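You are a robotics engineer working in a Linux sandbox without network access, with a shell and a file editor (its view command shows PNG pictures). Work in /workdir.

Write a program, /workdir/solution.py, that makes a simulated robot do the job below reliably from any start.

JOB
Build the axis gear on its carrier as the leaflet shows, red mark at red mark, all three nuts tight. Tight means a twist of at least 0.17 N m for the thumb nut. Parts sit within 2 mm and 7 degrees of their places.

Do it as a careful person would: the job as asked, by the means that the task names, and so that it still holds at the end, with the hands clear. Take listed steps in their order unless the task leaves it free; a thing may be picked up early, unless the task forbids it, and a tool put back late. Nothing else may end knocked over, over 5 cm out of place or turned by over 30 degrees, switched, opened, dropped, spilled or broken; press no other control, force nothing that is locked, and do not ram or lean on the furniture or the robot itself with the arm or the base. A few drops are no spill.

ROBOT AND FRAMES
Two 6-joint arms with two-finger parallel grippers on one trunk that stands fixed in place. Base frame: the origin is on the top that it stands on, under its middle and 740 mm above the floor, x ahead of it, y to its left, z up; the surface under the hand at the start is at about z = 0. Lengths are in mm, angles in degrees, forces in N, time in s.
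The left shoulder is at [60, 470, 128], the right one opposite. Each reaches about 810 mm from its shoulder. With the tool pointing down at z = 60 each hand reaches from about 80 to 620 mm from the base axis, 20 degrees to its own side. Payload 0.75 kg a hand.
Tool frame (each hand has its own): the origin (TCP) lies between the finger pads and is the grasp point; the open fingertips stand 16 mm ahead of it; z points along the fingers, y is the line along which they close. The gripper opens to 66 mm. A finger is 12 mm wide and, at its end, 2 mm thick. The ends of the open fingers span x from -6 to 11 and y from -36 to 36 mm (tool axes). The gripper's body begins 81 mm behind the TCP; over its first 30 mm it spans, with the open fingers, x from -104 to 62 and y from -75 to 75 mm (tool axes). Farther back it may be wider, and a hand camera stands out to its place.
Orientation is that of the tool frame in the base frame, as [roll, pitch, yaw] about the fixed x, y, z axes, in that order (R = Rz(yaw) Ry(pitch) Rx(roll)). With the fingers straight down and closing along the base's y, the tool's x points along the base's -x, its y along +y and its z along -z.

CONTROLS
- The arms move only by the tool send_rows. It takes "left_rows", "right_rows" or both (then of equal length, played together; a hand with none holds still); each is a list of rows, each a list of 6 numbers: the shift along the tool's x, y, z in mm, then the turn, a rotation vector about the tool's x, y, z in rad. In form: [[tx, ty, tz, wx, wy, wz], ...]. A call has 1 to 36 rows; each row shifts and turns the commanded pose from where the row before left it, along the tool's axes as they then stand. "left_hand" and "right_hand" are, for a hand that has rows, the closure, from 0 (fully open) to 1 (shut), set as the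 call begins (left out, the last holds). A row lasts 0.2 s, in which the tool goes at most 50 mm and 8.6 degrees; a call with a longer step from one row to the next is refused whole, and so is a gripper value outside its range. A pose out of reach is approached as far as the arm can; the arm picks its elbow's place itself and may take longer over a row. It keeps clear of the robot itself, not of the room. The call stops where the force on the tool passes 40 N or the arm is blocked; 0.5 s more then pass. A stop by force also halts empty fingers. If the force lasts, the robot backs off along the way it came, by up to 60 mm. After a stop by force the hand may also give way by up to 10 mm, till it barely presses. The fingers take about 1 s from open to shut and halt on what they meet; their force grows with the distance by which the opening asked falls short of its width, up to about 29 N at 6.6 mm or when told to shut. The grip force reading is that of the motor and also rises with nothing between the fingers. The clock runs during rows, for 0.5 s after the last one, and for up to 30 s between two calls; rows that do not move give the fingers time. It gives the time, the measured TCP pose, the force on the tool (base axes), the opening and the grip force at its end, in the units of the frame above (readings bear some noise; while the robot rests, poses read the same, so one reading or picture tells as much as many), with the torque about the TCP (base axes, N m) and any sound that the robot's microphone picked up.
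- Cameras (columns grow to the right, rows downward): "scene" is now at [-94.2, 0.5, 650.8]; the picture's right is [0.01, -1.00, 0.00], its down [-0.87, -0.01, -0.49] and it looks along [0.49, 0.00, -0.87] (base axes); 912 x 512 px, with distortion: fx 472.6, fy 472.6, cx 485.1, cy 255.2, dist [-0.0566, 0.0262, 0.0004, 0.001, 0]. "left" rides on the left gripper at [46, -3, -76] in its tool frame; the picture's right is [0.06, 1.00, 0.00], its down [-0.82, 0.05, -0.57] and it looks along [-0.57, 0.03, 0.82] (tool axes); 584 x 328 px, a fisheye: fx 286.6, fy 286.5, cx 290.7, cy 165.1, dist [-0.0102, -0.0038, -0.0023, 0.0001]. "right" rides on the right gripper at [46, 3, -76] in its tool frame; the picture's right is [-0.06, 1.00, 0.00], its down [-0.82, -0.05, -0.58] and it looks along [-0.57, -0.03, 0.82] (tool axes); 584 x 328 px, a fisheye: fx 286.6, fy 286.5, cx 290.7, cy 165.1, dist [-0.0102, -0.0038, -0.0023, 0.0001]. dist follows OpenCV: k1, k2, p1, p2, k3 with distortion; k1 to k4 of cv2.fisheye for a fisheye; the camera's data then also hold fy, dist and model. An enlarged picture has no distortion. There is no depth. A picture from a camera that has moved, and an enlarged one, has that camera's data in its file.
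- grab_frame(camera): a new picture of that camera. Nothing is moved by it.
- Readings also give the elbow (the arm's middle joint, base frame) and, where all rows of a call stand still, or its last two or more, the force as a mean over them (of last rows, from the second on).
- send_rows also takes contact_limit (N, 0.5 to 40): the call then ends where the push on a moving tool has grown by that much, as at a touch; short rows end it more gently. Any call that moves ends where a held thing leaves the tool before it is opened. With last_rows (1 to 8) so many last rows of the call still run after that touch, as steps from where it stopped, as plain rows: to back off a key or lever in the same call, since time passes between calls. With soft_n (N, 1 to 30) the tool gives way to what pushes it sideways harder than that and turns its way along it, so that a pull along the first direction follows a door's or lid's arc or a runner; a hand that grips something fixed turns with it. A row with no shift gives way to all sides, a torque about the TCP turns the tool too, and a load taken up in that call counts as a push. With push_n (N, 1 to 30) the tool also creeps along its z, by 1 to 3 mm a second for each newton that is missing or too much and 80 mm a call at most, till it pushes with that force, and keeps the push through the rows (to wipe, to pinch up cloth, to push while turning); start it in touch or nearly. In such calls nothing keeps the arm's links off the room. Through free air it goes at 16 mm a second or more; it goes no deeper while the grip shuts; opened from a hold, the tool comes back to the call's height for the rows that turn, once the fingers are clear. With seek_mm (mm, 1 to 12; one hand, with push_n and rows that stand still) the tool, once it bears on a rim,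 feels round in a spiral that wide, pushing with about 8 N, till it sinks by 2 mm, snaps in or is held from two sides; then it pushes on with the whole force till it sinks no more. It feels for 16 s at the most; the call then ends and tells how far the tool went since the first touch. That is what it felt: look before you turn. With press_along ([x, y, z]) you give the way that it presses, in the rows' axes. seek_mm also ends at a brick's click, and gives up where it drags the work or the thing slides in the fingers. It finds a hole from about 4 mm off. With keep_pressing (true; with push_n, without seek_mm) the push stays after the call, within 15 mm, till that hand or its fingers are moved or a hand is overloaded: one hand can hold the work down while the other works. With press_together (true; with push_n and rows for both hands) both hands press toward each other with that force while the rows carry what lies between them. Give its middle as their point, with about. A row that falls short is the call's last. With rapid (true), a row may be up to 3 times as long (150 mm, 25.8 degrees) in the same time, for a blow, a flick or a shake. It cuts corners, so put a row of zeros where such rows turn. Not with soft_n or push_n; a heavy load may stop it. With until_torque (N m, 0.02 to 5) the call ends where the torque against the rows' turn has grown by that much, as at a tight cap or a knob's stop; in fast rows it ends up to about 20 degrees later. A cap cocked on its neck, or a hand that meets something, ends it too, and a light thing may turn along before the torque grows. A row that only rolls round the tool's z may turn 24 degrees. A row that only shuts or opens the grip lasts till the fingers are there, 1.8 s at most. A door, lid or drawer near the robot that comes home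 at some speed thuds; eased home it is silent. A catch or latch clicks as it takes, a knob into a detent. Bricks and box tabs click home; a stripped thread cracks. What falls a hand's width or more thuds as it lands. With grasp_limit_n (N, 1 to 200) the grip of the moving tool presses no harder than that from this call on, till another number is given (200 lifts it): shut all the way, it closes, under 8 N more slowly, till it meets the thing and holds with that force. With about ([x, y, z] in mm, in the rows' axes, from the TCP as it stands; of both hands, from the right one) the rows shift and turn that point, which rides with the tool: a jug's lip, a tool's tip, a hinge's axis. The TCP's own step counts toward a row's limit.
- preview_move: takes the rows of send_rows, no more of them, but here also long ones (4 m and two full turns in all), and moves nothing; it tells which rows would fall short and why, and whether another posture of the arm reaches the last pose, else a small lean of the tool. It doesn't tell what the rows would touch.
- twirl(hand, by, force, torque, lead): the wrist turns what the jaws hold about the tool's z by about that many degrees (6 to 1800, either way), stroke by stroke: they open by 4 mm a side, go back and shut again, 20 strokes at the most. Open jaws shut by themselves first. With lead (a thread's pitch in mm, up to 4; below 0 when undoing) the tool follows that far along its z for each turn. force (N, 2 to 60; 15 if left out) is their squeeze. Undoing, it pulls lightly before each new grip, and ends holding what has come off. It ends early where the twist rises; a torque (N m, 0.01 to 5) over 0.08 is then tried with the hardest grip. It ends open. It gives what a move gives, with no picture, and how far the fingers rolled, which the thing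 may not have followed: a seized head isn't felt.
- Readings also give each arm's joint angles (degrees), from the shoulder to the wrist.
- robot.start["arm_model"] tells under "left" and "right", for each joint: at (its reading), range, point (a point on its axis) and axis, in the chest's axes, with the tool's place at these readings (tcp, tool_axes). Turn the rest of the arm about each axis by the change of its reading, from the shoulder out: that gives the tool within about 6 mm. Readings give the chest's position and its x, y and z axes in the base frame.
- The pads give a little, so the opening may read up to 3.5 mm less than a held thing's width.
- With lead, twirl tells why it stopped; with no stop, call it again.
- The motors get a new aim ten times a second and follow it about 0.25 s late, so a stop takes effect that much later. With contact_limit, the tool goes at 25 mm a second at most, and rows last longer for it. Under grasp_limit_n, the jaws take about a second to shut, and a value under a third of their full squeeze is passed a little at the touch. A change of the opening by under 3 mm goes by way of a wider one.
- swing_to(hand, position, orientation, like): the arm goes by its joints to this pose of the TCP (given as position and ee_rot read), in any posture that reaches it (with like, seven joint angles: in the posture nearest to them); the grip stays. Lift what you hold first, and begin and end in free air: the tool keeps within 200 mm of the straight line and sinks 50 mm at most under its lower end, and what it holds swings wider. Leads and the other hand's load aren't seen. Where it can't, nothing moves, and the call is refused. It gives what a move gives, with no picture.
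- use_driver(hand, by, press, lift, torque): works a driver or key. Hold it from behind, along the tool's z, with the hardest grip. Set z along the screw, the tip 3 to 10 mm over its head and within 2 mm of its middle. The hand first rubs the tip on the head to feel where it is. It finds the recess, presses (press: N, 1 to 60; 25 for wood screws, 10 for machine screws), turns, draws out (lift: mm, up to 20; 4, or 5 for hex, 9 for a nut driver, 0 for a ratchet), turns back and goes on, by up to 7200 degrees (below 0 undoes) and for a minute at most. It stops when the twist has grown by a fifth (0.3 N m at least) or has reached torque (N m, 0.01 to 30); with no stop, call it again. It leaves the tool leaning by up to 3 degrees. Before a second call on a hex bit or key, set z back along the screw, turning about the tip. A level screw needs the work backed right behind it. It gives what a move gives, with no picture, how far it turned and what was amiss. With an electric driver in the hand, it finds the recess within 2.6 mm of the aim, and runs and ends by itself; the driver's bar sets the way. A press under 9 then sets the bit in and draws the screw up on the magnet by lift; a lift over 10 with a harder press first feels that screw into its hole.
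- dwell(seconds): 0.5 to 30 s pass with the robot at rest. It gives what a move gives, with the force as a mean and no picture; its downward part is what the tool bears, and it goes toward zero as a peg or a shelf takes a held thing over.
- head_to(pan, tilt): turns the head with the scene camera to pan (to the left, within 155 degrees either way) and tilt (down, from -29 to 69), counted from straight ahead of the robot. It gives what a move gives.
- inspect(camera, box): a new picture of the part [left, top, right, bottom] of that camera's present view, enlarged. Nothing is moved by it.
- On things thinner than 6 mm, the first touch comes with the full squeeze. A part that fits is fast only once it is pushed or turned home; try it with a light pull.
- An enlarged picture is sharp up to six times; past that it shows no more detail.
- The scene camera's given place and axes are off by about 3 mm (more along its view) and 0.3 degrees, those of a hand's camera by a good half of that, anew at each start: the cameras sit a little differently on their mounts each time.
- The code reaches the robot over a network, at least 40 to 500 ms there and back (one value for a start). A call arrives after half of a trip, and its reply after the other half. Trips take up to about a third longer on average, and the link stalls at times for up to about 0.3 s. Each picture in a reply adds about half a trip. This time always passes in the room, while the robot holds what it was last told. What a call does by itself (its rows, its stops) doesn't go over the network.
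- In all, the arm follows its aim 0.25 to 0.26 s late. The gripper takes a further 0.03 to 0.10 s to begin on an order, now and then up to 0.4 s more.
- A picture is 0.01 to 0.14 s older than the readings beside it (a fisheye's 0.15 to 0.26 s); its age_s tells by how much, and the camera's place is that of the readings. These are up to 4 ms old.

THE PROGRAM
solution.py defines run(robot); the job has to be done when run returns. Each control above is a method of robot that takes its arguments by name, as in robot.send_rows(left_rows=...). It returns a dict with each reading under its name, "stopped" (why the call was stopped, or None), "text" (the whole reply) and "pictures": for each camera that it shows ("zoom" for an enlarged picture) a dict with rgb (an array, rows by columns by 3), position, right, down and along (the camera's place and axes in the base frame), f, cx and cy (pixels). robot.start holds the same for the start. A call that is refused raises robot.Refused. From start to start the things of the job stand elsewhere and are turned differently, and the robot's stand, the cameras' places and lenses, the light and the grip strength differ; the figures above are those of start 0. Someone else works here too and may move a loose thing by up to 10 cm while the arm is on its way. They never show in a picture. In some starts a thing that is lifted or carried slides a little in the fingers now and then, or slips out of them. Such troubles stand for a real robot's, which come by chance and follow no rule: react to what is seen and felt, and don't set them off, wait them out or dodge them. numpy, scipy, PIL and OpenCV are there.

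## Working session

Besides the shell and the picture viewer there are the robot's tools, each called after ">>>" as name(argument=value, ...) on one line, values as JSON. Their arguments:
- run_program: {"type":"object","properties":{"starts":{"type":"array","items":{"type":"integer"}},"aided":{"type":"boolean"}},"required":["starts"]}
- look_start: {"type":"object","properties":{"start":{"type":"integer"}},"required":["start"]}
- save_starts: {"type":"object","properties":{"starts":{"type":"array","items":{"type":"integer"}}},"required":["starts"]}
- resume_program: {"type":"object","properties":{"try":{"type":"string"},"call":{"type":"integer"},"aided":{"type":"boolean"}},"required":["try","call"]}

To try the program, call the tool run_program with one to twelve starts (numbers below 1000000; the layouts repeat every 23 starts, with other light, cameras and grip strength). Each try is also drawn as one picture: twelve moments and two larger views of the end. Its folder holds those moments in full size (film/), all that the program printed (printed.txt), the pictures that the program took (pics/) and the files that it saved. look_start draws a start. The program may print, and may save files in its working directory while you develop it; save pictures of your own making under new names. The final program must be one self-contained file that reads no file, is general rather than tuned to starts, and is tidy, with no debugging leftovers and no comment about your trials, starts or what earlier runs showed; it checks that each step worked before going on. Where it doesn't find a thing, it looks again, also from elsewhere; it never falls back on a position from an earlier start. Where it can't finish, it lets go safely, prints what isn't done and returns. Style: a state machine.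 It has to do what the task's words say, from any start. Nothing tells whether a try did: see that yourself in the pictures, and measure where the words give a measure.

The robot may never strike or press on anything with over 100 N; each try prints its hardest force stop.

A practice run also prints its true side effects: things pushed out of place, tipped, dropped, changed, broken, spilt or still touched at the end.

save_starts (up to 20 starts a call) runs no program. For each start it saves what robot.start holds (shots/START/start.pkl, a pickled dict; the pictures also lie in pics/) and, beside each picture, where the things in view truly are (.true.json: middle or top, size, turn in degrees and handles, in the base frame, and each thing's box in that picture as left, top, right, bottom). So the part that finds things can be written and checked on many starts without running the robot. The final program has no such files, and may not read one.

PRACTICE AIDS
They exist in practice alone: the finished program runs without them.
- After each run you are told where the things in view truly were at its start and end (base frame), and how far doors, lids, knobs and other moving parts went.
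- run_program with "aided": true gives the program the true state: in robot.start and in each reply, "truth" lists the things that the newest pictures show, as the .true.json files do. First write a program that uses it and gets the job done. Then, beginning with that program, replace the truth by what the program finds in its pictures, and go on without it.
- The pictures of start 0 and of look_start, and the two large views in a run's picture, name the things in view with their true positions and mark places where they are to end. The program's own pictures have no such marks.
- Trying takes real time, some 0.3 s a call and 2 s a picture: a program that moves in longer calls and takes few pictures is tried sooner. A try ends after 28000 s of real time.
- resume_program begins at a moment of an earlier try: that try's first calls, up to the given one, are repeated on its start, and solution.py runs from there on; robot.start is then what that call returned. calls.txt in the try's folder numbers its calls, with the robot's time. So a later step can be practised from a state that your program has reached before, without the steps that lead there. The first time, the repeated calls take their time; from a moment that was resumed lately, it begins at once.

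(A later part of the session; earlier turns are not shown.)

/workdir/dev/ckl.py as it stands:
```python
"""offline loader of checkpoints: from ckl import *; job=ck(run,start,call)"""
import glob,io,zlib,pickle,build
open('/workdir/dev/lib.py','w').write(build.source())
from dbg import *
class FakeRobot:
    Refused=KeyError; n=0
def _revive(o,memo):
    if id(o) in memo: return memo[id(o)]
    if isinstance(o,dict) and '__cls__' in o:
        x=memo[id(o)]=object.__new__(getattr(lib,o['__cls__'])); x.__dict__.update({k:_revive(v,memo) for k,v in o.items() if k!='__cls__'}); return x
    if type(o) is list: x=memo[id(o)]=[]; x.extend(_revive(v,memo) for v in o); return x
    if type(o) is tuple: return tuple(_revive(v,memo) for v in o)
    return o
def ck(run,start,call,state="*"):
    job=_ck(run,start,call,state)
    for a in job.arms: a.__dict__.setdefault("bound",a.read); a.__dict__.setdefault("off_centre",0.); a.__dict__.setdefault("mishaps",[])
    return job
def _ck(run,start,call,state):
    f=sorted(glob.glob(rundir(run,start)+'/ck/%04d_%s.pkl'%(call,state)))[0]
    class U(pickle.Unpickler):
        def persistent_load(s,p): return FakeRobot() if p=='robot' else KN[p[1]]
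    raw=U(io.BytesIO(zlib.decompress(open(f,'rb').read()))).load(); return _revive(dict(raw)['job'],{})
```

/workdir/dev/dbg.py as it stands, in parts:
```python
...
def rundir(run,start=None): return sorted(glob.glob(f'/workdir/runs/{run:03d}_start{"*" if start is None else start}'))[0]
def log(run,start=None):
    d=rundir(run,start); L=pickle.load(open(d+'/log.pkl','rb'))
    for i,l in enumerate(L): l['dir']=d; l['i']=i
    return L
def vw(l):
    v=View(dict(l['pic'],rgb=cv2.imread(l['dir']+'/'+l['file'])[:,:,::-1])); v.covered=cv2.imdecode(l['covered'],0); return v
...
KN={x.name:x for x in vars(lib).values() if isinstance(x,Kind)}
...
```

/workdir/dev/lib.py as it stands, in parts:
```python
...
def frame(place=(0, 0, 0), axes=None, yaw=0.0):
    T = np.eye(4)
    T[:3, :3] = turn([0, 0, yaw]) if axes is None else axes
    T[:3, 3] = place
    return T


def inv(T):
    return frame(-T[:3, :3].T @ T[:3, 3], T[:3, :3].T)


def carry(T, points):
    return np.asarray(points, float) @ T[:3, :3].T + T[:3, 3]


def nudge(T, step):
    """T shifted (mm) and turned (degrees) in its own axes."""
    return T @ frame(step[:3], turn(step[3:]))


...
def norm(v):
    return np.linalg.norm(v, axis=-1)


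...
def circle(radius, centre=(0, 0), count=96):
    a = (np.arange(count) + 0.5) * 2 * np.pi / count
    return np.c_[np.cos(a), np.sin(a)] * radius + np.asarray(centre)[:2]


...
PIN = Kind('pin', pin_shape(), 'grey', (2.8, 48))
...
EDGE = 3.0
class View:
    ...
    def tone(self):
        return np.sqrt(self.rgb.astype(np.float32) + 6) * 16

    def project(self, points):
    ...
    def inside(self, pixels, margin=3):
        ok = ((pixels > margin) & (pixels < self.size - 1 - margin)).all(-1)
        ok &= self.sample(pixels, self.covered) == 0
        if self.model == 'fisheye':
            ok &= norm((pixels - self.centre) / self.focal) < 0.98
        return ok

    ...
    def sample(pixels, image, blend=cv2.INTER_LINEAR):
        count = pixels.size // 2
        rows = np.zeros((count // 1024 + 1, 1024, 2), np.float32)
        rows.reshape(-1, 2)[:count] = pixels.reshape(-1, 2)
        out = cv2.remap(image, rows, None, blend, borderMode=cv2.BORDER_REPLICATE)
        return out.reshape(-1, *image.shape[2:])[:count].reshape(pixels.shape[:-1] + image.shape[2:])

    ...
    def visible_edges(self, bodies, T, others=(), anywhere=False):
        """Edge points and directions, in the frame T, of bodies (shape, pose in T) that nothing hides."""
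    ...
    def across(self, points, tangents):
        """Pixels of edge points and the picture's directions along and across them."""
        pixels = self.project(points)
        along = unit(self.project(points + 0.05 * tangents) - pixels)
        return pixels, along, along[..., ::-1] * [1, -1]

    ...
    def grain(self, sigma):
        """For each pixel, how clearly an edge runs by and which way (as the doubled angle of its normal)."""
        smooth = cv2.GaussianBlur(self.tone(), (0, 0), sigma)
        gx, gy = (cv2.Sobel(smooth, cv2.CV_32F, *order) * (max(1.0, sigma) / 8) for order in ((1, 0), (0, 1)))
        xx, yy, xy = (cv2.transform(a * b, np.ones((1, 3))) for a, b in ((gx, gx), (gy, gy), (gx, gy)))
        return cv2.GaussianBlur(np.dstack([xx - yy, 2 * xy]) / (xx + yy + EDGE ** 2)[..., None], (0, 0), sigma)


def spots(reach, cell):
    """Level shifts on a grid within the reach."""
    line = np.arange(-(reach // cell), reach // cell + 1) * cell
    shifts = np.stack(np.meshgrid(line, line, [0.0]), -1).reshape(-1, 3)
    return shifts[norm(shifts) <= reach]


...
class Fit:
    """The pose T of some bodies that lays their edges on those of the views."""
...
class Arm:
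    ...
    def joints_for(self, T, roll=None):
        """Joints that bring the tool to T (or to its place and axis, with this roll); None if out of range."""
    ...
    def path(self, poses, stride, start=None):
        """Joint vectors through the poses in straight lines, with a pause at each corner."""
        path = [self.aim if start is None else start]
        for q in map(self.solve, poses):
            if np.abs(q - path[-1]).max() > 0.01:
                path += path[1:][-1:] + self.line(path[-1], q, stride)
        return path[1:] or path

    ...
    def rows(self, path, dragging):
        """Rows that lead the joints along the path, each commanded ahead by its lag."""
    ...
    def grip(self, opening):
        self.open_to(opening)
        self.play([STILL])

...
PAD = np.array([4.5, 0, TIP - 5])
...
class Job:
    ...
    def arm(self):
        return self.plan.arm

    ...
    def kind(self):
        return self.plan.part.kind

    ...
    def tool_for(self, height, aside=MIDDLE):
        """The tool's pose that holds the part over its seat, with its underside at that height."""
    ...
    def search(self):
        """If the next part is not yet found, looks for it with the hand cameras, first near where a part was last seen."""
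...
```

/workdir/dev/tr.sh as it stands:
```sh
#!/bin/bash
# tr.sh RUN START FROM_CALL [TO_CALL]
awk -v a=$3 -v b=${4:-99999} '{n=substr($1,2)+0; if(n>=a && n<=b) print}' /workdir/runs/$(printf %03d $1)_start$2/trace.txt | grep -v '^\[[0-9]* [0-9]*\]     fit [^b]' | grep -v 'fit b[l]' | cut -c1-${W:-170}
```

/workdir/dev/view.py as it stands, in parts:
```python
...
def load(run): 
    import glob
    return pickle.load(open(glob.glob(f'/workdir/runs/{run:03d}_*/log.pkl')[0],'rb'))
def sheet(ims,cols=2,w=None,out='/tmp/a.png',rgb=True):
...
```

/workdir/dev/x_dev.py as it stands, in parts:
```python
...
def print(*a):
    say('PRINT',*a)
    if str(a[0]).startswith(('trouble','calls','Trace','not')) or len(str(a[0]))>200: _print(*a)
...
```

View /tmp/a.png

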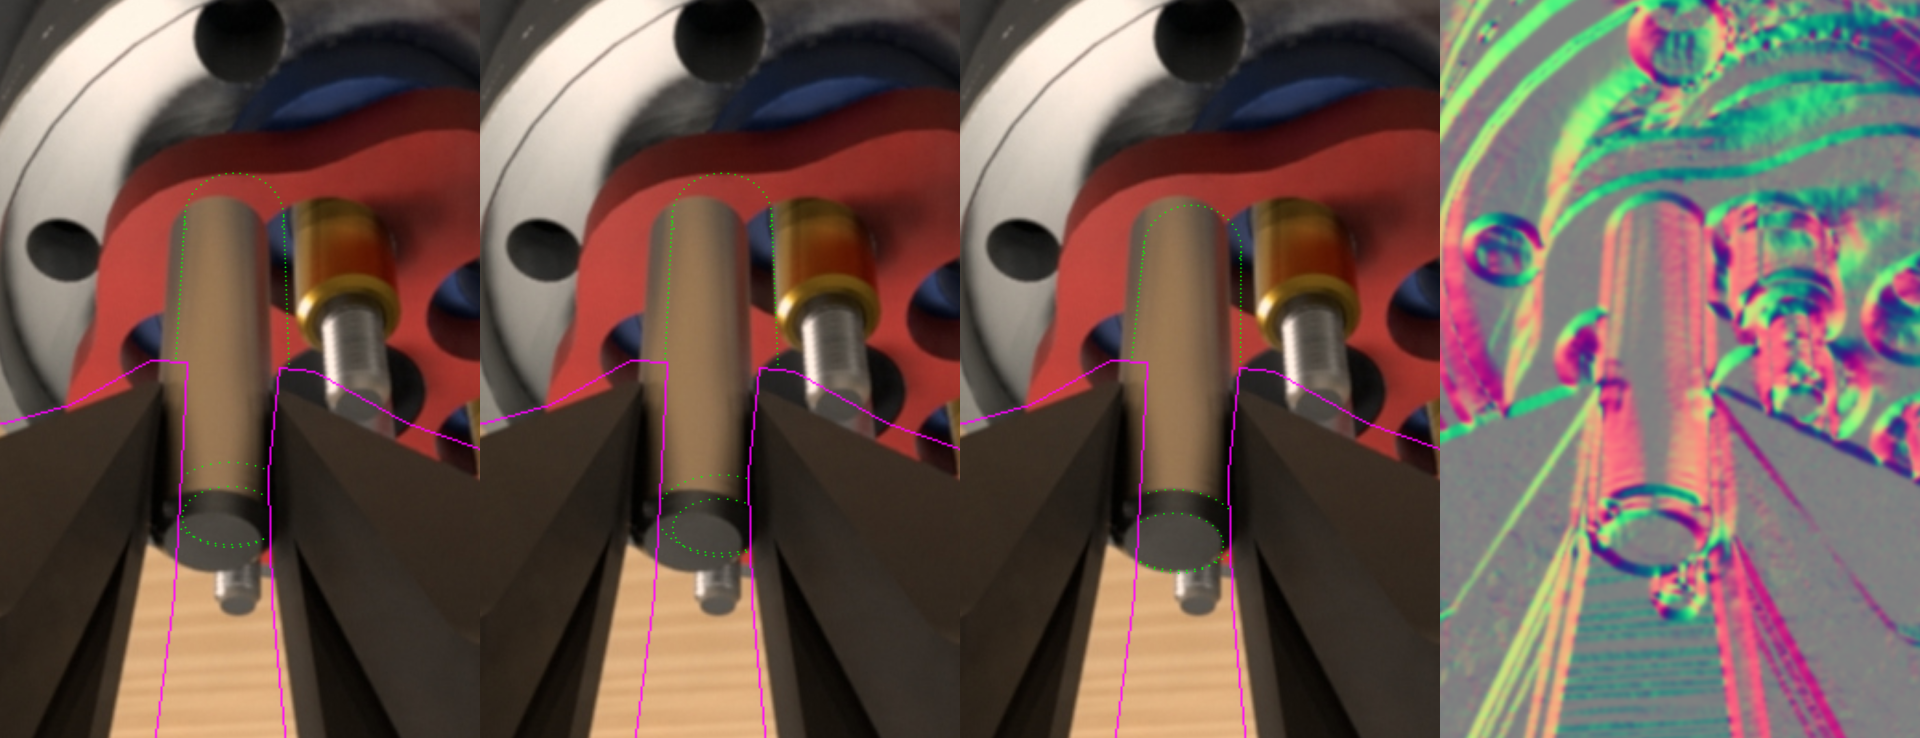

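```bash
cd /workdir/dev; cat > t59.py <<'E'
from ckl import *
import os
for run,st in ((27,168),(27,160),(27,174),(27,162),(25,141),(25,159)):
    out=[]
    for f in sorted(glob.glob(rundir(run,st)+'/ck/*_insert.pkl')):
        j=ck(run,st,int(os.path.basename(f)[:4]),'insert'); h=j.held@j.plan.grip.T
        out.append('%s %s %.1f(%+.1f)'%(j.arm.side[0],j.kind.name.replace(' ','')[:5],j.arm.off_centre,carry(h,PAD)[1]))
    print(st,' | '.join(out))
    print('   errors',[a.errors[9:] for a in j.arms])
E
python t59.py
```

```text
168 l ring 0.4(+0.6) | l ring 1.0(+0.3) | l goldc 0.6(-0.4) | l blued 0.1(-0.2) | l black 0.4(+0.6) | l reddi 0.5(+0.1) | l sleev 0.6(+0.3) | l sleev 0.6(-0.0) | r sleev 0.0(+0.0) | l pin 0.5(-0.3) | l pin 0.4(+0.0) | l pin 0.6(-0.1) | l pin 0.1(+0.9) | l pin 0.5(+0.0) | l pin 0.7(+0.2) | r pin -0.2(-0.4)
   errors [array([-0.22, -0.47,  0.52, -0.04, -0.1 , -0.08]), array([ 0.86, -0.67, -2.83, -0.14, -0.05, -0.03])]
160 l ring 0.2(+0.3) | r goldc 0.5(+0.8) | l blued 0.7(+0.5) | r black 1.1(+0.3) | l reddi 1.3(+0.0) | r sleev 1.3(+0.2) | r sleev 1.4(+0.0) | r sleev 1.5(-0.1) | r pin 1.4(-0.0) | r pin 1.4(-0.1) | r pin 1.3(-0.1) | r pin 1.3(+0.2) | r pin 1.4(+0.0) | r pin 1.4(+0.0) | r pin 1.3(-0.2) | r pin 1.2(+0.2) | l cover 1.5(+0.3) | r thumb 1.5(+0.2) | r thumb 1.5(-0.1) | r thumb 1.5(-0.1)
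   errors [array([ 2.4 ,  0.09,  0.46, -0.01,  0.32,  0.15]), array([-2.34,  0.47,  0.69,  0.07,  0.05,  0.1 ])]
174 r ring -0.4(-0.5) | r goldc -0.2(+0.5) | l blued 0.1(+0.1) | r black -0.2(-0.2) | l reddi 0.2(+0.1) | r sleev -0.4(+0.0) | r sleev -0.2(+0.4) | r sleev -0.0(+0.1) | r pin 0.0(-0.0) | r pin 0.2(+0.1) | r pin 0.4(+0.1) | r pin 0.3(-0.0) | r pin 0.3(+0.0) | r pin 0.1(-0.1) | r pin 0.3(+0.1) | r cover 0.2(-0.0) | r thumb 0.1(+0.0) | r thumb 0.2(+0.0) | r thumb 0.1(-0.1)
   errors [array([0.23, 0.09, 2.03, 0.03, 0.01, 0.01]), array([ 1.26,  1.52,  3.22, -0.09,  0.02, -0.01])]
162 l ring 0.8(+1.3) | l goldc 1.3(-1.0) | l blued 0.9(+0.6) | l black 0.7(-0.4) | l reddi 0.2(-0.3) | l sleev 0.1(+0.0) | l sleev 0.1(+0.0) | r sleev 0.0(+0.0) | l pin -0.1(-0.3) | l pin -0.0(+0.2) | l pin 0.5(+0.6) | r pin 0.1(+0.0) | r pin -0.3(+0.1) | r pin -0.0(+0.5) | r pin 0.0(-0.2) | r cover 0.3(+0.4) | l thumb 0.4(-0.5) | l thumb 0.1(-0.2) | l thumb 0.1(+0.0)
   errors [array([ 0.44,  1.12,  2.12, -0.1 ,  0.06,  0.03]), array([-0.92, -0.79,  0.94, -0.18, -0.17, -0.12])]
141 l ring -0.6(-1.0) | l goldc -0.9(-0.0) | l blued -1.0(+0.1) | l black -1.2(-0.4) | l reddi -1.4(-0.1) | l sleev -1.3(+0.1) | r sleev -0.1(-0.2) | r sleev -0.2(-0.2) | r pin -0.2(-0.1) | r pin -0.2(-0.1) | l pin -1.1(+0.4) | l pin -1.1(-0.4) | l pin -1.2(+0.0) | r pin -0.1(+0.1) | r pin -0.1(-0.1) | l cover -1.3(+0.0) | l thumb -1.1(+0.3) | l thumb -1.1(-0.1) | r thumb -0.2(-0.1)
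   errors [array([ 2.14,  0.62,  0.36,  0.26,  0.03, -0.05]), array([-0.11, -0.42, -1.83,  0.05,  0.19,  0.13])]
159 l ring 0.3(+0.5) | l goldc 0.5(+0.2) | l blued 0.6(-0.1) | l black 0.6(-0.1) | l reddi 0.4(-0.1) | r sleev 0.2(+0.2) | r sleev 0.2(-0.2) | r sleev -0.0(-0.4) | r pin -0.4(+0.6) | r pin -0.1(+0.1) | r pin 0.3(+0.3) | r pin 0.4(-0.1) | r pin 0.3(-0.1) | r pin 0.4(+0.1) | r pin 0.2(+0.2) | l cover 0.4(+0.0) | l thumb 0.3(+0.0) | l thumb 0.3(-0.4) | r thumb 0.3(-0.0)
   errors [array([-0.15, -0.37,  2.24,  0.07,  0.16,  0.13]), array([ 0.75,  0.63,  0.34, -0.05,  0.18,  0.1 ])]
```

```bash
cd /workdir/dev; ls -d ../runs/02*/v | wc -l; cat > t60.py <<'E'
"""brute-force in-hand poses of rods -> /tmp/hand_RUN.pkl"""
from ckl import *
import sys,time
def brute(v,kind,tool,starts):
    pivot=tool@frame(PAD); R=[]
    for T0 in starts:
        for dy in (-1.6,-.8,0,.8,1.6):
            for dx in (-4.5,-3,-1.5,0,1.5,3,4.5):
                T=frame(tool[:3,:3]@[dx,dy,0])@T0; F=Fit([v],kind.body,T,[2,2,2,3,3,0],[],(.8,.3,.2)); R.append((F.share,F.T))
    R.sort(key=lambda r:-r[0]); out=[]
    for s,T in R[:3]:
        F=Fit([v],kind.body,T,[2,2,2,3,3,0],[],(.5,.3,.2)); out.append((F.share,F.T))
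    return max(out+R[:1],key=lambda r:r[0])
for run in map(int,sys.argv[1:]):
  D=[]
  for d in sorted(glob.glob('/workdir/runs/%03d_start*'%run)):
    st=int(d.split('start')[1]); L=log(run,st)
    for l in L:
        if l['tag'] not in('bring_pin','insert_pin'): continue
        f=l['fits'][-2]; kind=KN[f['bodies'][0][0]]; v=vw(l); tool=l['tool']
        if l['tag'].startswith('bring'): H=inv(tool)@f['start']; prev=None
        s,T=brute(v,kind,tool,[tool@(H if prev is None else prev)]); prev=inv(tool)@T
        D.append((run,st,l['i'],s,T,H)); e=carry(inv(tool)@f['T'],[0,0,0])-carry(inv(tool)@T,[0,0,0])
        if norm(e[:2])>.5 or s<.5: print(run,st,l['i'],l['tag'],'logged %.2f brute %.2f'%(f['share'],s),'err',e,'from nominal',prev[:3,3]-H[:3,3],flush=True)
  pickle.dump(D,open('/tmp/hand_%d.pkl'%run,'wb')); print(run,len(D))
E
(timeout 570 python t60.py 25 > /tmp/h25.txt 2>&1 &); time timeout 570 python t60.py 27; cat /tmp/h25.txt
```

```text
52
27 162 74 bring_pin logged 0.79 brute 0.79 err [-1.67  0.4   3.2 ] from nominal [ 1.31 -0.04 -2.76]
27 162 75 insert_pin logged 0.77 brute 0.83 err [ 0.72 -0.18  3.18] from nominal [-1.28  0.34 -2.51]
27 168 71 bring_pin logged 0.37 brute 0.58 err [ 2.31  1.87 -1.93] from nominal [-2.38 -1.67 -1.21]
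27 168 72 insert_pin logged 0.19 brute 0.63 err [ 2.29  2.27 -0.69] from nominal [-2.37 -1.95 -2.4 ]
27 168 73 insert_pin logged 0.40 brute 0.64 err [ 2.3   0.1  -1.33] from nominal [-2.23 -1.49 -2.72]
27 168 74 insert_pin logged 0.56 brute 0.65 err [-0.7  -0.03 -0.87] from nominal [-1.45 -1.28 -3.33]
27 168 75 insert_pin logged 0.51 brute 0.62 err [-1.07  0.04  0.5 ] from nominal [-1.65 -1.13 -3.23]
27 168 76 insert_pin logged 0.46 brute 0.64 err [-1.12  0.02  0.93] from nominal [-1.43 -1.   -3.03]
27 168 77 insert_pin logged 0.43 brute 0.62 err [-1.28  0.06  1.66] from nominal [-1.78 -0.79 -2.87]
27 168 78 insert_pin logged 0.40 brute 0.59 err [-1.5   0.24  2.75] from nominal [-1.62 -0.77 -3.46]
27 168 79 insert_pin logged 0.40 brute 0.61 err [-1.64  0.28  3.49] from nominal [-1.57 -0.8  -3.54]
27 168 80 insert_pin logged 0.45 brute 0.63 err [-1.42  0.    2.15] from nominal [-1.31 -0.95 -2.51]
27 168 81 insert_pin logged 0.48 brute 0.64 err [-1.55 -0.05  2.96] from nominal [-1.32 -0.85 -3.48]
27 170 81 insert_pin logged 0.53 brute 0.53 err [-0.93  0.08 -0.07] from nominal [ 2.28 -0.05 -0.82]
27 147
25 139 71 bring_pin logged 0.71 brute 0.88 err [0.82 0.7  1.6 ] from nominal [-1.8  -0.65 -1.39]
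25 139 72 insert_pin logged 0.75 brute 0.91 err [0.11 1.19 0.52] from nominal [-1.39 -1.45 -1.87]
25 153 73 insert_pin logged 0.58 brute 0.64 err [ 0.91 -0.06 -0.21] from nominal [-0.9  -0.52  0.  ]
25 119
real	1m1.933s
user	1m1.228s
sys	0m0.097s
```

```bash
cd /workdir/dev; cp /tmp/hand_2?.pkl .; cat > t61.py <<'E'
from ckl import *
import sys,time
D=pickle.load(open('hand_27.pkl','rb'))+pickle.load(open('hand_25.pkl','rb'))
D=[d for k,d in enumerate(D) if k%3==0]; rng=np.random.default_rng(0)
def ridges(view,sigma,spread):
    smooth=cv2.GaussianBlur(view.tone(),(0,0),sigma)
    gx,gy=(cv2.Sobel(smooth,cv2.CV_32F,*o)*(max(1.,sigma)/8) for o in((1,0),(0,1)))
    xx,yy,xy=(cv2.transform(a*b,np.ones((1,3))) for a,b in((gx,gx),(gy,gy),(gx,gy)))
    e=xx+yy; f=np.dstack([xx-yy,2*xy])/(e+EDGE**2)[...,None]
    peak=e/(cv2.GaussianBlur(e,(0,0),spread)+1e-6)
    return f*np.clip(peak-.6,0,1)[...,None]
def sw(view,bodies,poses,shifts,field,normal_,count=3,apart=3):
    scores=np.zeros((len(poses),len(shifts)))
    for pose,score in zip(poses,scores):
        points,tangents=view.visible_edges(bodies,frame(shifts.mean(0))@pose,(),anywhere=True); stride=len(points)//160+1
        points,tangents=carry(pose,points[::stride]),tangents[::stride]@pose[:3,:3].T
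        pixels,_,normal=view.across(points+shifts[:,None],tangents); a,b=np.moveaxis(view.sample(pixels,field),-1,0); x,y=np.moveaxis(normal,-1,0); ins=view.inside(pixels)
        s=((a*(x*x-y*y)+b*2*x*y)*ins).mean(1); score[:]=s/(ins.mean(1)+.1) if normal_ else s
    best,found=scores.max(0),[]
    while len(found)<count and best.max()>0:
        k=best.argmax(); found.append((best[k],frame(shifts[k])@poses[scores[:,k].argmax()])); best[norm(shifts-shifts[k])<apart]=0
    return found
import collections; ok=collections.Counter(); Ls={}
for run,st,i,s,Tt,H in D:
    l=Ls.setdefault((run,st),log(run,st))[i]; v=vw(l); tool=l['tool']; pivot=tool@frame(PAD)
    T=frame(tool[:3,:3]@[rng.uniform(-6,6),rng.uniform(-1.7,1.7),rng.uniform(-6,6)])@nudge(pivot,[0,0,0,0,rng.uniform(-8,8),0])@inv(pivot)@Tt
    poses=[nudge(pivot,[0,0,0,0,p,0])@inv(pivot)@T for p in sorted(range(-15,16,3),key=abs)]
    sh=spots(12,1)[:,:2]@tool[:3,[0,2]].T; sh3=np.vstack([sh+tool[:3,1]*y for y in(-1.2,0,1.2)])
    blur=v.focal[0]/norm(T[:3,3]-v.T[:3,3]); g=v.grain(round(max(2.,1.2*blur))/3); r=cv2.GaussianBlur(ridges(v,1.3,4.),(0,0),1.3)
    for name,field,nm,S in(('now',g,0,sh),('norm',g,1,sh),('norm+y',g,1,sh3),('thin+y',r,0,sh3),('thin+norm+y',r,1,sh3)):
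        fits=[Fit([v],PIN.body,P,[2,2,2,3,3,0],[],(1.5,.7,.3,.2) if name=='now' else (.8,.3,.2)) for _,P in sw(v,PIN.body,poses,S,field,nm)]
        f=max(fits,key=lambda f:f.share); ok[name]+=norm((inv(tool)@f.T)[:2,3]-(inv(tool)@Tt)[:2,3])<1.; ok[name+' share']+=f.share>s-.06
print(len(D),blur,ok)
E
time timeout 570 python t61.py
```

```text
89 4.3434390777978065 Counter({'norm+y': np.int64(72), 'thin+norm+y': np.int64(72), 'thin+norm+y share': 71, 'norm+y share': 66, 'norm': np.int64(46), 'thin+y': np.int64(45), 'norm share': 40, 'thin+y share': 38, 'now': np.int64(25), 'now share': 20})
real	1m36.126s
user	1m36.236s
sys	0m2.140s
```

```bash
cd /workdir/dev; python - <<'E'
s=open('t61.py').read(); a=s.index("    for name,field,nm,S in((")
s=s[:a]+'''    g2=v.grain(1.0); sh5=np.vstack([sh+tool[:3,1]*y for y in(-1.6,-.8,0,.8,1.6)])
    V={'a':[('g3 c3',g,sh3,3,3),('g3 c8',g,sh3,8,2),('fine5 c8',g2,sh5,8,2)],'b':[('g5 c8',g,sh5,8,2),('thin5 c8',r,sh5,8,2),('thin3 c8',r,sh3,8,2)]}[sys.argv[1]]
    for name,field,S,c,ap in V:
        fits=[Fit([v],PIN.body,P,[2,2,2,3,3,0],[],(1.,.5,.3,.2)) for _,P in sw(v,PIN.body,poses,S,field,1,c,ap)]
        f=max(fits,key=lambda f:f.share); e=(inv(tool)@f.T)[:3,3]-(inv(tool)@Tt)[:3,3]; ok[name]+=norm(e[:2])<1.; ok[name+' share']+=f.share>s-.06
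        if name in('g3 c8',) and norm(e[:2])>1: print(run,st,i,e,'%.2f/%.2f'%(f.share,s),'lean %.0f'%(H[2,2]*0+np.degrees(np.arctan2(H[0,2],-H[2,2]))))
print(len(D),blur,dict(ok))
'''
open('t62.py','w').write(s)
E
(timeout 570 python t62.py b > /tmp/b.txt 2>&1 &); timeout 570 python t62.py a; sleep 15; cat /tmp/b.txt
```

```text
27 160 81 [ 7.62 -0.64  6.44] 0.48/0.67 lean -0
27 160 86 [-1.84 -0.04  0.14] 0.52/0.72 lean -10
27 160 108 [-6.93  0.92  7.21] 0.54/0.63 lean -10
27 162 74 [-1.39 -1.62 -6.67] 0.75/0.79 lean 30
27 164 75 [-2.01  0.26  5.69] 0.56/0.86 lean 10
27 168 64 [-24.51   3.61  -0.42] 0.48/0.66 lean 0
27 168 111 [ 5.66 -0.01 -2.54] 0.49/0.82 lean 10
25 139 72 [ 3.27 -0.32  0.85] 0.76/0.91 lean 30
25 141 88 [ 9.88  1.53 -3.  ] 0.42/0.81 lean -0
25 144 90 [ 6.94  0.07 -2.01] 0.42/0.61 lean 0
25 153 77 [-23.04  -1.33   1.8 ] 0.61/0.59 lean 0
89 4.3434390777978065 {'g3 c3': np.int64(72), 'g3 c3 share': 66, 'g3 c8': np.int64(78), 'g3 c8 share': 78, 'fine5 c8': np.int64(80), 'fine5 c8 share': 80}
```

```bash
sleep 45; cat /tmp/b.txt
```

```text
89 4.3434390777978065 {'g5 c8': np.int64(76), 'g5 c8 share': 76, 'thin5 c8': np.int64(76), 'thin5 c8 share': 77, 'thin3 c8': np.int64(75), 'thin3 c8 share': 77}
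```

```bash
cd /workdir/dev; cat > t63.py <<'E'
"""attempts per insertion by kind; for pins the joint travel in the two phases of the descent"""
from ckl import *
import re,os,collections
cnt=collections.defaultdict(list); rows=[]
for run in (25,27):
  for d in sorted(glob.glob('/workdir/runs/%03d_start*'%run)):
    st=int(d.split('start')[1]); tr=open(d+'/trace.txt').read().splitlines()
    for k,x in enumerate(tr):
        if '== insert' not in x: continue
        kind=x.split('insert ')[1]; blk=[]
        for y in tr[k+1:]:
            if '==' in y: break
            blk.append(y)
        calls=int(x[1:].split()[0]); looks=sum(' look ' in y for y in blk)
        first=next(i for i,y in enumerate(blk) if ' look ' in y); ms=[np.array(re.search(r'miss \[(.*?)\]',y)[1].split(),float) for y in blk[first:] if ' miss ' in y]
        n=sum('STUD' in y for y in blk) if 'nut' in kind else 1+sum(m[2]>2.5 for m in ms[:-1]); cnt[kind].append(n)
        if kind=='pin':
            j=ck(run,st,calls,'insert'); a=j.arm; q=[a.joints_for(j.tool_for(h)) for h in (51+j.rise,51,46,31)]
            rows.append((n,run,st,a.side[0],j.plan.grip.lean,q[1]-q[0],q[3]-q[2],ms[0],ms[1],q[1][3]))
for k,v in cnt.items(): print(k,len(v),sorted(collections.Counter(v).items()))
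for r in sorted(rows,key=lambda r:-r[0])[:45]: print(*r[:5],'swoop',r[5][1:5],'then',r[6][1:5],'miss',r[7],r[8])
E
python t63.py
```

```text
ring 17 [(np.int64(1), 15), (np.int64(2), 1), (np.int64(3), 1)]
gold cam 16 [(np.int64(1), 15), (np.int64(2), 1)]
blue disc 16 [(np.int64(1), 14), (np.int64(2), 1), (np.int64(3), 1)]
black cam 16 [(np.int64(1), 14), (np.int64(2), 2)]
red disc 16 [(np.int64(1), 13), (np.int64(2), 3)]
sleeve 48 [(np.int64(1), 42), (np.int64(2), 5), (np.int64(3), 1)]
pin 113 [(np.int64(1), 100), (np.int64(2), 6), (np.int64(3), 1), (np.int64(5), 2), (np.int64(6), 2), (np.int64(10), 2)]
cover 15 [(np.int64(1), 12), (np.int64(2), 2), (np.int64(6), 1)]
thumb nut 45 [(1, 45)]
10 27 160 r 20 swoop [ 1.18  2.22  0.11 -3.39] then [ 1.05  1.44  0.1  -2.49] miss [-0.21  0.02  0.28] [1.46 2.79 7.76]
10 27 168 l 20 swoop [ 0.93  2.42  0.03 -3.34] then [ 0.87  1.56  0.04 -2.42] miss [ 1.32 -0.93  1.14] [ 4.63 -3.36  9.19]
6 27 160 r 10 swoop [ 0.58  2.85 -0.03 -3.43] then [ 0.64  1.81 -0.03 -2.45] miss [-0.96  0.33 -3.81] [-0.04  3.1   8.77]
6 27 162 r 30 swoop [ 0.46  3.   -0.18 -3.45] then [ 0.58  1.83 -0.15 -2.4 ] miss [ 0.51 -0.57  0.52] [1.48 3.28 7.09]
5 25 141 l 0 swoop [ 0.33  3.24  0.   -3.57] then [ 0.49  2.01  0.   -2.5 ] miss [-0.51  0.5   0.01] [ 0.48 -0.7   4.13]
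5 27 160 r 0 swoop [ 0.62  2.81  0.   -3.43] then [ 0.66  1.8   0.   -2.46] miss [ 0.09  0.37 -0.05] [-0.21  2.61  6.25]
3 25 148 r 0 swoop [ 0.68  2.72 -0.   -3.4 ] then [ 0.7   1.73 -0.   -2.43] miss [ 0.28 -0.15  0.51] [0.78 3.91 8.59]
2 25 139 r -10 swoop [-0.06  3.93 -0.04 -3.86] then [ 0.28  2.35 -0.04 -2.63] miss [ 0.5  -0.12  2.87] [ 0.34  0.06 -1.62]
2 25 159 r 20 swoop [ 0.34  3.21 -0.05 -3.55] then [ 0.5   1.98 -0.05 -2.48] miss [0.41 0.02 1.44] [1.42 2.22 7.67]
2 27 164 l 0 swoop [ 0.3  3.3  0.  -3.6] then [ 0.47  2.05  0.   -2.52] miss [ 0.39 -0.51 -0.29] [ 1.11 -3.25  9.46]
2 27 168 l -10 swoop [ 1.14  2.28 -0.   -3.41] then [ 1.03  1.48  0.   -2.51] miss [ 1.23 -1.23  5.58] [ 0.01  1.38 -0.15]
2 27 170 r 0 swoop [ 0.7   2.68 -0.   -3.38] then [ 0.72  1.7  -0.   -2.42] miss [-0.82  0.19 -0.14] [0.89 1.04 4.5 ]
2 27 170 r 10 swoop [ 0.73  2.63 -0.05 -3.36] then [ 0.74  1.67 -0.04 -2.41] miss [ 0.06 -1.22 -1.39] [1.44 2.16 6.74]
1 25 139 l 0 swoop [ 0.59  2.83  0.   -3.42] then [ 0.65  1.78  0.   -2.43] miss [ 0.25 -0.12  1.14] [0.35 0.38 0.16]
1 25 139 l 0 swoop [ 0.55  2.88 -0.   -3.44] then [ 0.63  1.81 -0.   -2.44] miss [-0.38 -0.07 -0.36] [-0.92  0.72 -1.28]
1 25 139 l 0 swoop [ 0.81  2.55 -0.   -3.36] then [ 0.79  1.64 -0.   -2.42] miss [-0.38  0.71 -0.19] [ 0.14 -0.52  1.37]
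1 25 139 r 30 swoop [ 0.5   2.93 -0.14 -3.43] then [ 0.61  1.79 -0.12 -2.39] miss [ 0.55 -0.48  0.57] [-0.07  0.49  0.82]
1 25 139 r -30 swoop [ 0.55  2.84  0.63 -3.14] then [ 0.64  1.72  0.52 -2.18] miss [-1.45 -0.24 -2.7 ] [-0.54  0.77  0.15]
1 25 139 r 10 swoop [ 0.53  2.93 -0.02 -3.46] then [ 0.61  1.85 -0.02 -2.46] miss [ 0.27 -0.92 -3.98] [-0.53 -0.59 -1.74]
1 25 141 r 0 swoop [ 0.69  2.69  0.01 -3.38] then [ 0.71  1.71  0.01 -2.42] miss [ 0.33 -0.64 -0.79] [-0.31 -0.47  0.61]
1 25 141 r 10 swoop [ 0.6   2.84  0.07 -3.43] then [ 0.65  1.8   0.06 -2.45] miss [-0.17 -0.7  -1.6 ] [-0.14 -0.4  -0.33]
1 25 141 l 0 swoop [ 0.8   2.56  0.01 -3.36] then [ 0.79  1.64  0.01 -2.42] miss [-0.87 -0.17 -0.37] [-0.15 -0.74  1.23]
1 25 141 l 10 swoop [ 1.13  2.3  -0.02 -3.43] then [ 1.02  1.5  -0.02 -2.52] miss [-0.19  0.6   0.03] [-1.09 -0.97 -0.29]
1 25 141 r 10 swoop [ 0.65  2.75 -0.04 -3.4 ] then [ 0.68  1.75 -0.03 -2.43] miss [0.1  0.79 0.62] [-0.23  0.16  0.31]
1 25 141 r 0 swoop [ 0.66  2.75  0.   -3.41] then [ 0.69  1.75  0.   -2.44] miss [ 0.32 -0.1   0.41] [ 0.01 -0.21  1.52]
1 25 142 r 0 swoop [ 0.33  3.24  0.   -3.57] then [ 0.49  2.01  0.   -2.5 ] miss [-0.1   0.01 -0.14] [ 0.51  0.07 -0.72]
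1 25 142 l 10 swoop [ 0.99  2.36 -0.01 -3.35] then [ 0.91  1.52 -0.   -2.44] miss [-0.58  0.31 -0.01] [-0.45  0.86  1.05]
1 25 142 l 0 swoop [ 0.92  2.45 -0.   -3.37] then [ 0.87  1.58 -0.   -2.45] miss [-0.57 -0.26  0.62] [-0.5  -0.2   0.58]
1 25 142 l 0 swoop [ 1.15  2.31 -0.01 -3.46] then [ 1.04  1.51 -0.   -2.55] miss [ 1.22 -0.55  0.26] [-0.24 -0.37  0.35]
1 25 142 l 0 swoop [ 1.23  2.3  -0.01 -3.53] then [ 1.1   1.51 -0.01 -2.62] miss [ 0.36  0.16 -0.03] [-0.57  0.14  0.97]
1 25 142 r 10 swoop [ 0.03  3.76  0.01 -3.79] then [ 0.32  2.29  0.01 -2.61] miss [0.65 0.41 0.11] [-0.33  0.27  0.18]
1 25 142 r 0 swoop [ 0.22  3.43 -0.   -3.65] then [ 0.43  2.12 -0.   -2.54] miss [-0.66  0.85 -0.39] [ 0.02 -0.02 -0.33]
1 25 144 r 0 swoop [ 1.25  2.2  -0.01 -3.46] then [ 1.11  1.43 -0.01 -2.55] miss [ 0.18  0.49 -0.71] [0.19 0.21 0.37]
1 25 144 r 10 swoop [ 1.18  2.26  0.07 -3.44] then [ 1.06  1.47  0.06 -2.53] miss [0.33 0.53 0.77] [0.9  0.63 0.23]
1 25 144 r 0 swoop [ 0.61  2.83 -0.   -3.44] then [ 0.66  1.8  -0.   -2.46] miss [-0.56  0.75 -0.26] [0.09 0.5  0.9 ]
1 25 144 r 0 swoop [ 0.54  2.91 -0.   -3.45] then [ 0.61  1.84 -0.   -2.45] miss [-0.88 -0.25 -0.17] [ 0.32 -0.    0.18]
1 25 144 r 0 swoop [ 0.76  2.61 -0.   -3.37] then [ 0.75  1.67 -0.   -2.43] miss [-0.67  0.24  1.28] [ 0.32 -0.1   0.98]
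1 25 144 r 0 swoop [ 1.02  2.37 -0.01 -3.39] then [ 0.94  1.54 -0.01 -2.48] miss [ 0.19 -0.07  0.44] [-0.16 -0.13  1.02]
1 25 144 r 0 swoop [ 1.22  2.26  0.01 -3.48] then [ 1.09  1.48  0.01 -2.57] miss [-0.66  0.41 -0.39] [ 0.16 -0.58  0.25]
1 25 148 r 0 swoop [ 0.98  2.37  0.01 -3.34] then [ 0.91  1.52  0.01 -2.43] miss [-0.51  0.53  1.19] [-0.    0.23  0.9 ]
1 25 148 r 0 swoop [ 0.63  2.78  0.   -3.41] then [ 0.67  1.76  0.   -2.43] miss [-0.49  1.28  0.79] [-0.23  0.37  0.01]
1 25 148 r 10 swoop [ 0.59  2.83 -0.03 -3.42] then [ 0.65  1.79 -0.02 -2.43] miss [-0.53  0.16 -0.11] [-0.15 -0.03 -0.51]
1 25 148 r 10 swoop [ 0.35  3.21  0.01 -3.56] then [ 0.5   1.99  0.   -2.49] miss [ 0.12 -0.04 -0.08] [ 0.46 -0.29 -1.37]
1 25 148 r 10 swoop [ 0.62  2.79  0.08 -3.4 ] then [ 0.67  1.76  0.07 -2.42] miss [-0.56 -0.39  0.2 ] [-0.85 -1.17 -0.79]
1 25 148 r 0 swoop [ 0.95  2.41 -0.   -3.36] then [ 0.89  1.56 -0.   -2.44] miss [-0.79  0.32 -0.64] [-0.09 -0.19 -0.44]
```

```bash
cd /workdir/dev; W=330 ./tr.sh 27 168 328 345 | head -20; W=300 ./tr.sh 27 168 405 440 | grep -v "fit " | head -40; ls ../runs/027_start168/ck | tail -32 | head -14
```

```text
[328 626]   grip 23 -> 22.7 0.0
[328 626] == survey pin
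[343 630]   FOUND cover 382 -138 0 s0.83 | thumb nut 138 -182 0 s0.81 | thumb nut 325 -347 0 s0.79 | thumb nut 469 -218 0 s0.79 | pin 90 -271 0 s0.74 | pin 81 -17 0 s0.66 | pin 132 -36 0 s0.66 | pin 79 20 0 s0.66 | lying pin 13 -41 0 s0.53 || rest lying pin 0.53 lying pin 0.45
[343 630] == calibrate pin
[343 630] == search pin
[343 630] == choose pin
[343 630] == approach pin left lean 0 cost 1.4  pin [131.57 -35.74   0.  ]
[407 791]   look 109
[407 791]     best pin share 0.67 n 216 [ 0.06 -1.21  0.83  0.13  0.01 -0.  ] rivals 
[407 791] == grasp pin
[408 794]   miss [0.45 1.22 0.08] dq [ 0.15  0.06 -0.12 -0.24 -0.15  0.21] F [1.6 0.6 2.2]
[409 795]   grip 0 -> 10.9 22.9
[409 795] == bring pin
[412 801]   look 110
[412 801]     best pin share 0.79 n 83 [ 0.64 -0.47  0.88  0.18 -0.28 -0.  ] rivals 0.29@12 0.25@7 0.35@13
[412 801] == insert pin
[413 804]   miss [ 0.48  0.19 -2.11] dq [ 0.03  0.22 -0.02 -0.16 -0.13  0.09] F [0.5 1.2 2.5]
[414 807]   miss [-0.62  1.88 -0.1 ] dq [ 0.14  0.63 -1.14 -0.07  0.64  0.11] F [0.6 1.1 2.6]
[415 810]   miss [-0.17 -0.41 -0.25] dq [-0.05 -0.33  0.67  0.15 -0.52 -0.04] F [0.7 1.4 1.8]
[417 811]   look 111
[417 811]     best pin share 0.82 n 80 [-0.01 -0.44 -0.1  -0.22 -0.03  0.  ] rivals 0.29@9 0.52@8 0.49@5
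[418 815]   miss [-0.56 -1.69 -1.52] dq [-0.    0.04  0.16  0.02  0.22 -0.21] F [0.6 0.6 1.1]
[419 817]   miss [ 0.1  -0.55  1.24] dq [ 0.04 -0.47  0.63 -0.15 -0.44  0.02] F [-1.  -3.7  1.5]
[419 817] == release pin
[420 819]   grip 18.9 -> 18.4 0.0
[421 820] == check pin
[423 822]   look 112
[423 822]     best pin share 0.61 n 205 [0.11 0.06 1.09 0.51 0.17 0.  ] rivals 0.34@3 0.39@4 0.42@6
[423 822]   SEAT pin [0.11 0.06 1.09 0.51 0.17 0.  ]
[423 822] == choose pin
[423 822] PRINT trouble: no pin can be taken
[423 822] == recover pin
[424 824]   grip 23 -> 22.1 0.1
[424 824] == survey pin
[439 828]   FOUND cover 382 -138 0 s0.83 | thumb nut 138 -182 0 s0.81 | thumb nut 325 -347 0 s0.80 | thumb nut 469 -218 0 s0.79 | lying pin 13 -41 0 s0.53 || rest lying pin 0.53 lying pin 0.42 lying thumb nut 0.40
[439 828] == calibrate pin
[439 828] == search pin
[439 828] == choose pin
[439 828] PRINT trouble: no pin can be taken
[439 828] == recover pin
[440 857]   grip 23 -> 22.1 0.1
[440 857] == survey pin
0392_insert.pkl
0399_release.pkl
0401_check.pkl
0403_approach.pkl
0403_choose.pkl
0407_grasp.pkl
0409_bring.pkl
0412_insert.pkl
0419_release.pkl
0421_check.pkl
0423_choose.pkl
0423_recover.pkl
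0424_survey.pkl
0439_calibrate.pkl
```

```bash
cd /workdir/dev; python - <<'E'
from ckl import *
L=log(27,168); S=[l for l in L if l['tag']=='survey']; S=S[-13:]
print([l['i'] for l in S]); ims=[]
for l in S:
    v=vw(l); px=v.project(np.array([[122,46,6.],[13,-41,6.]]))
    if v.inside(px).any():
        img=v.rgb.copy()
        for p,c in zip(px,((0,255,0),(255,0,0))): cv2.circle(img,tuple(p.astype(int).tolist()),int(40*v.focal[0]/700),c,1)
        cv2.putText(img,str(l['i']),(5,20),0,.7,(255,255,255),2); ims.append(img)
sheet(ims,2,912)
E
```

```text
[152, 153, 154, 155, 156, 157, 158, 159, 160, 161, 162, 163, 164]
```

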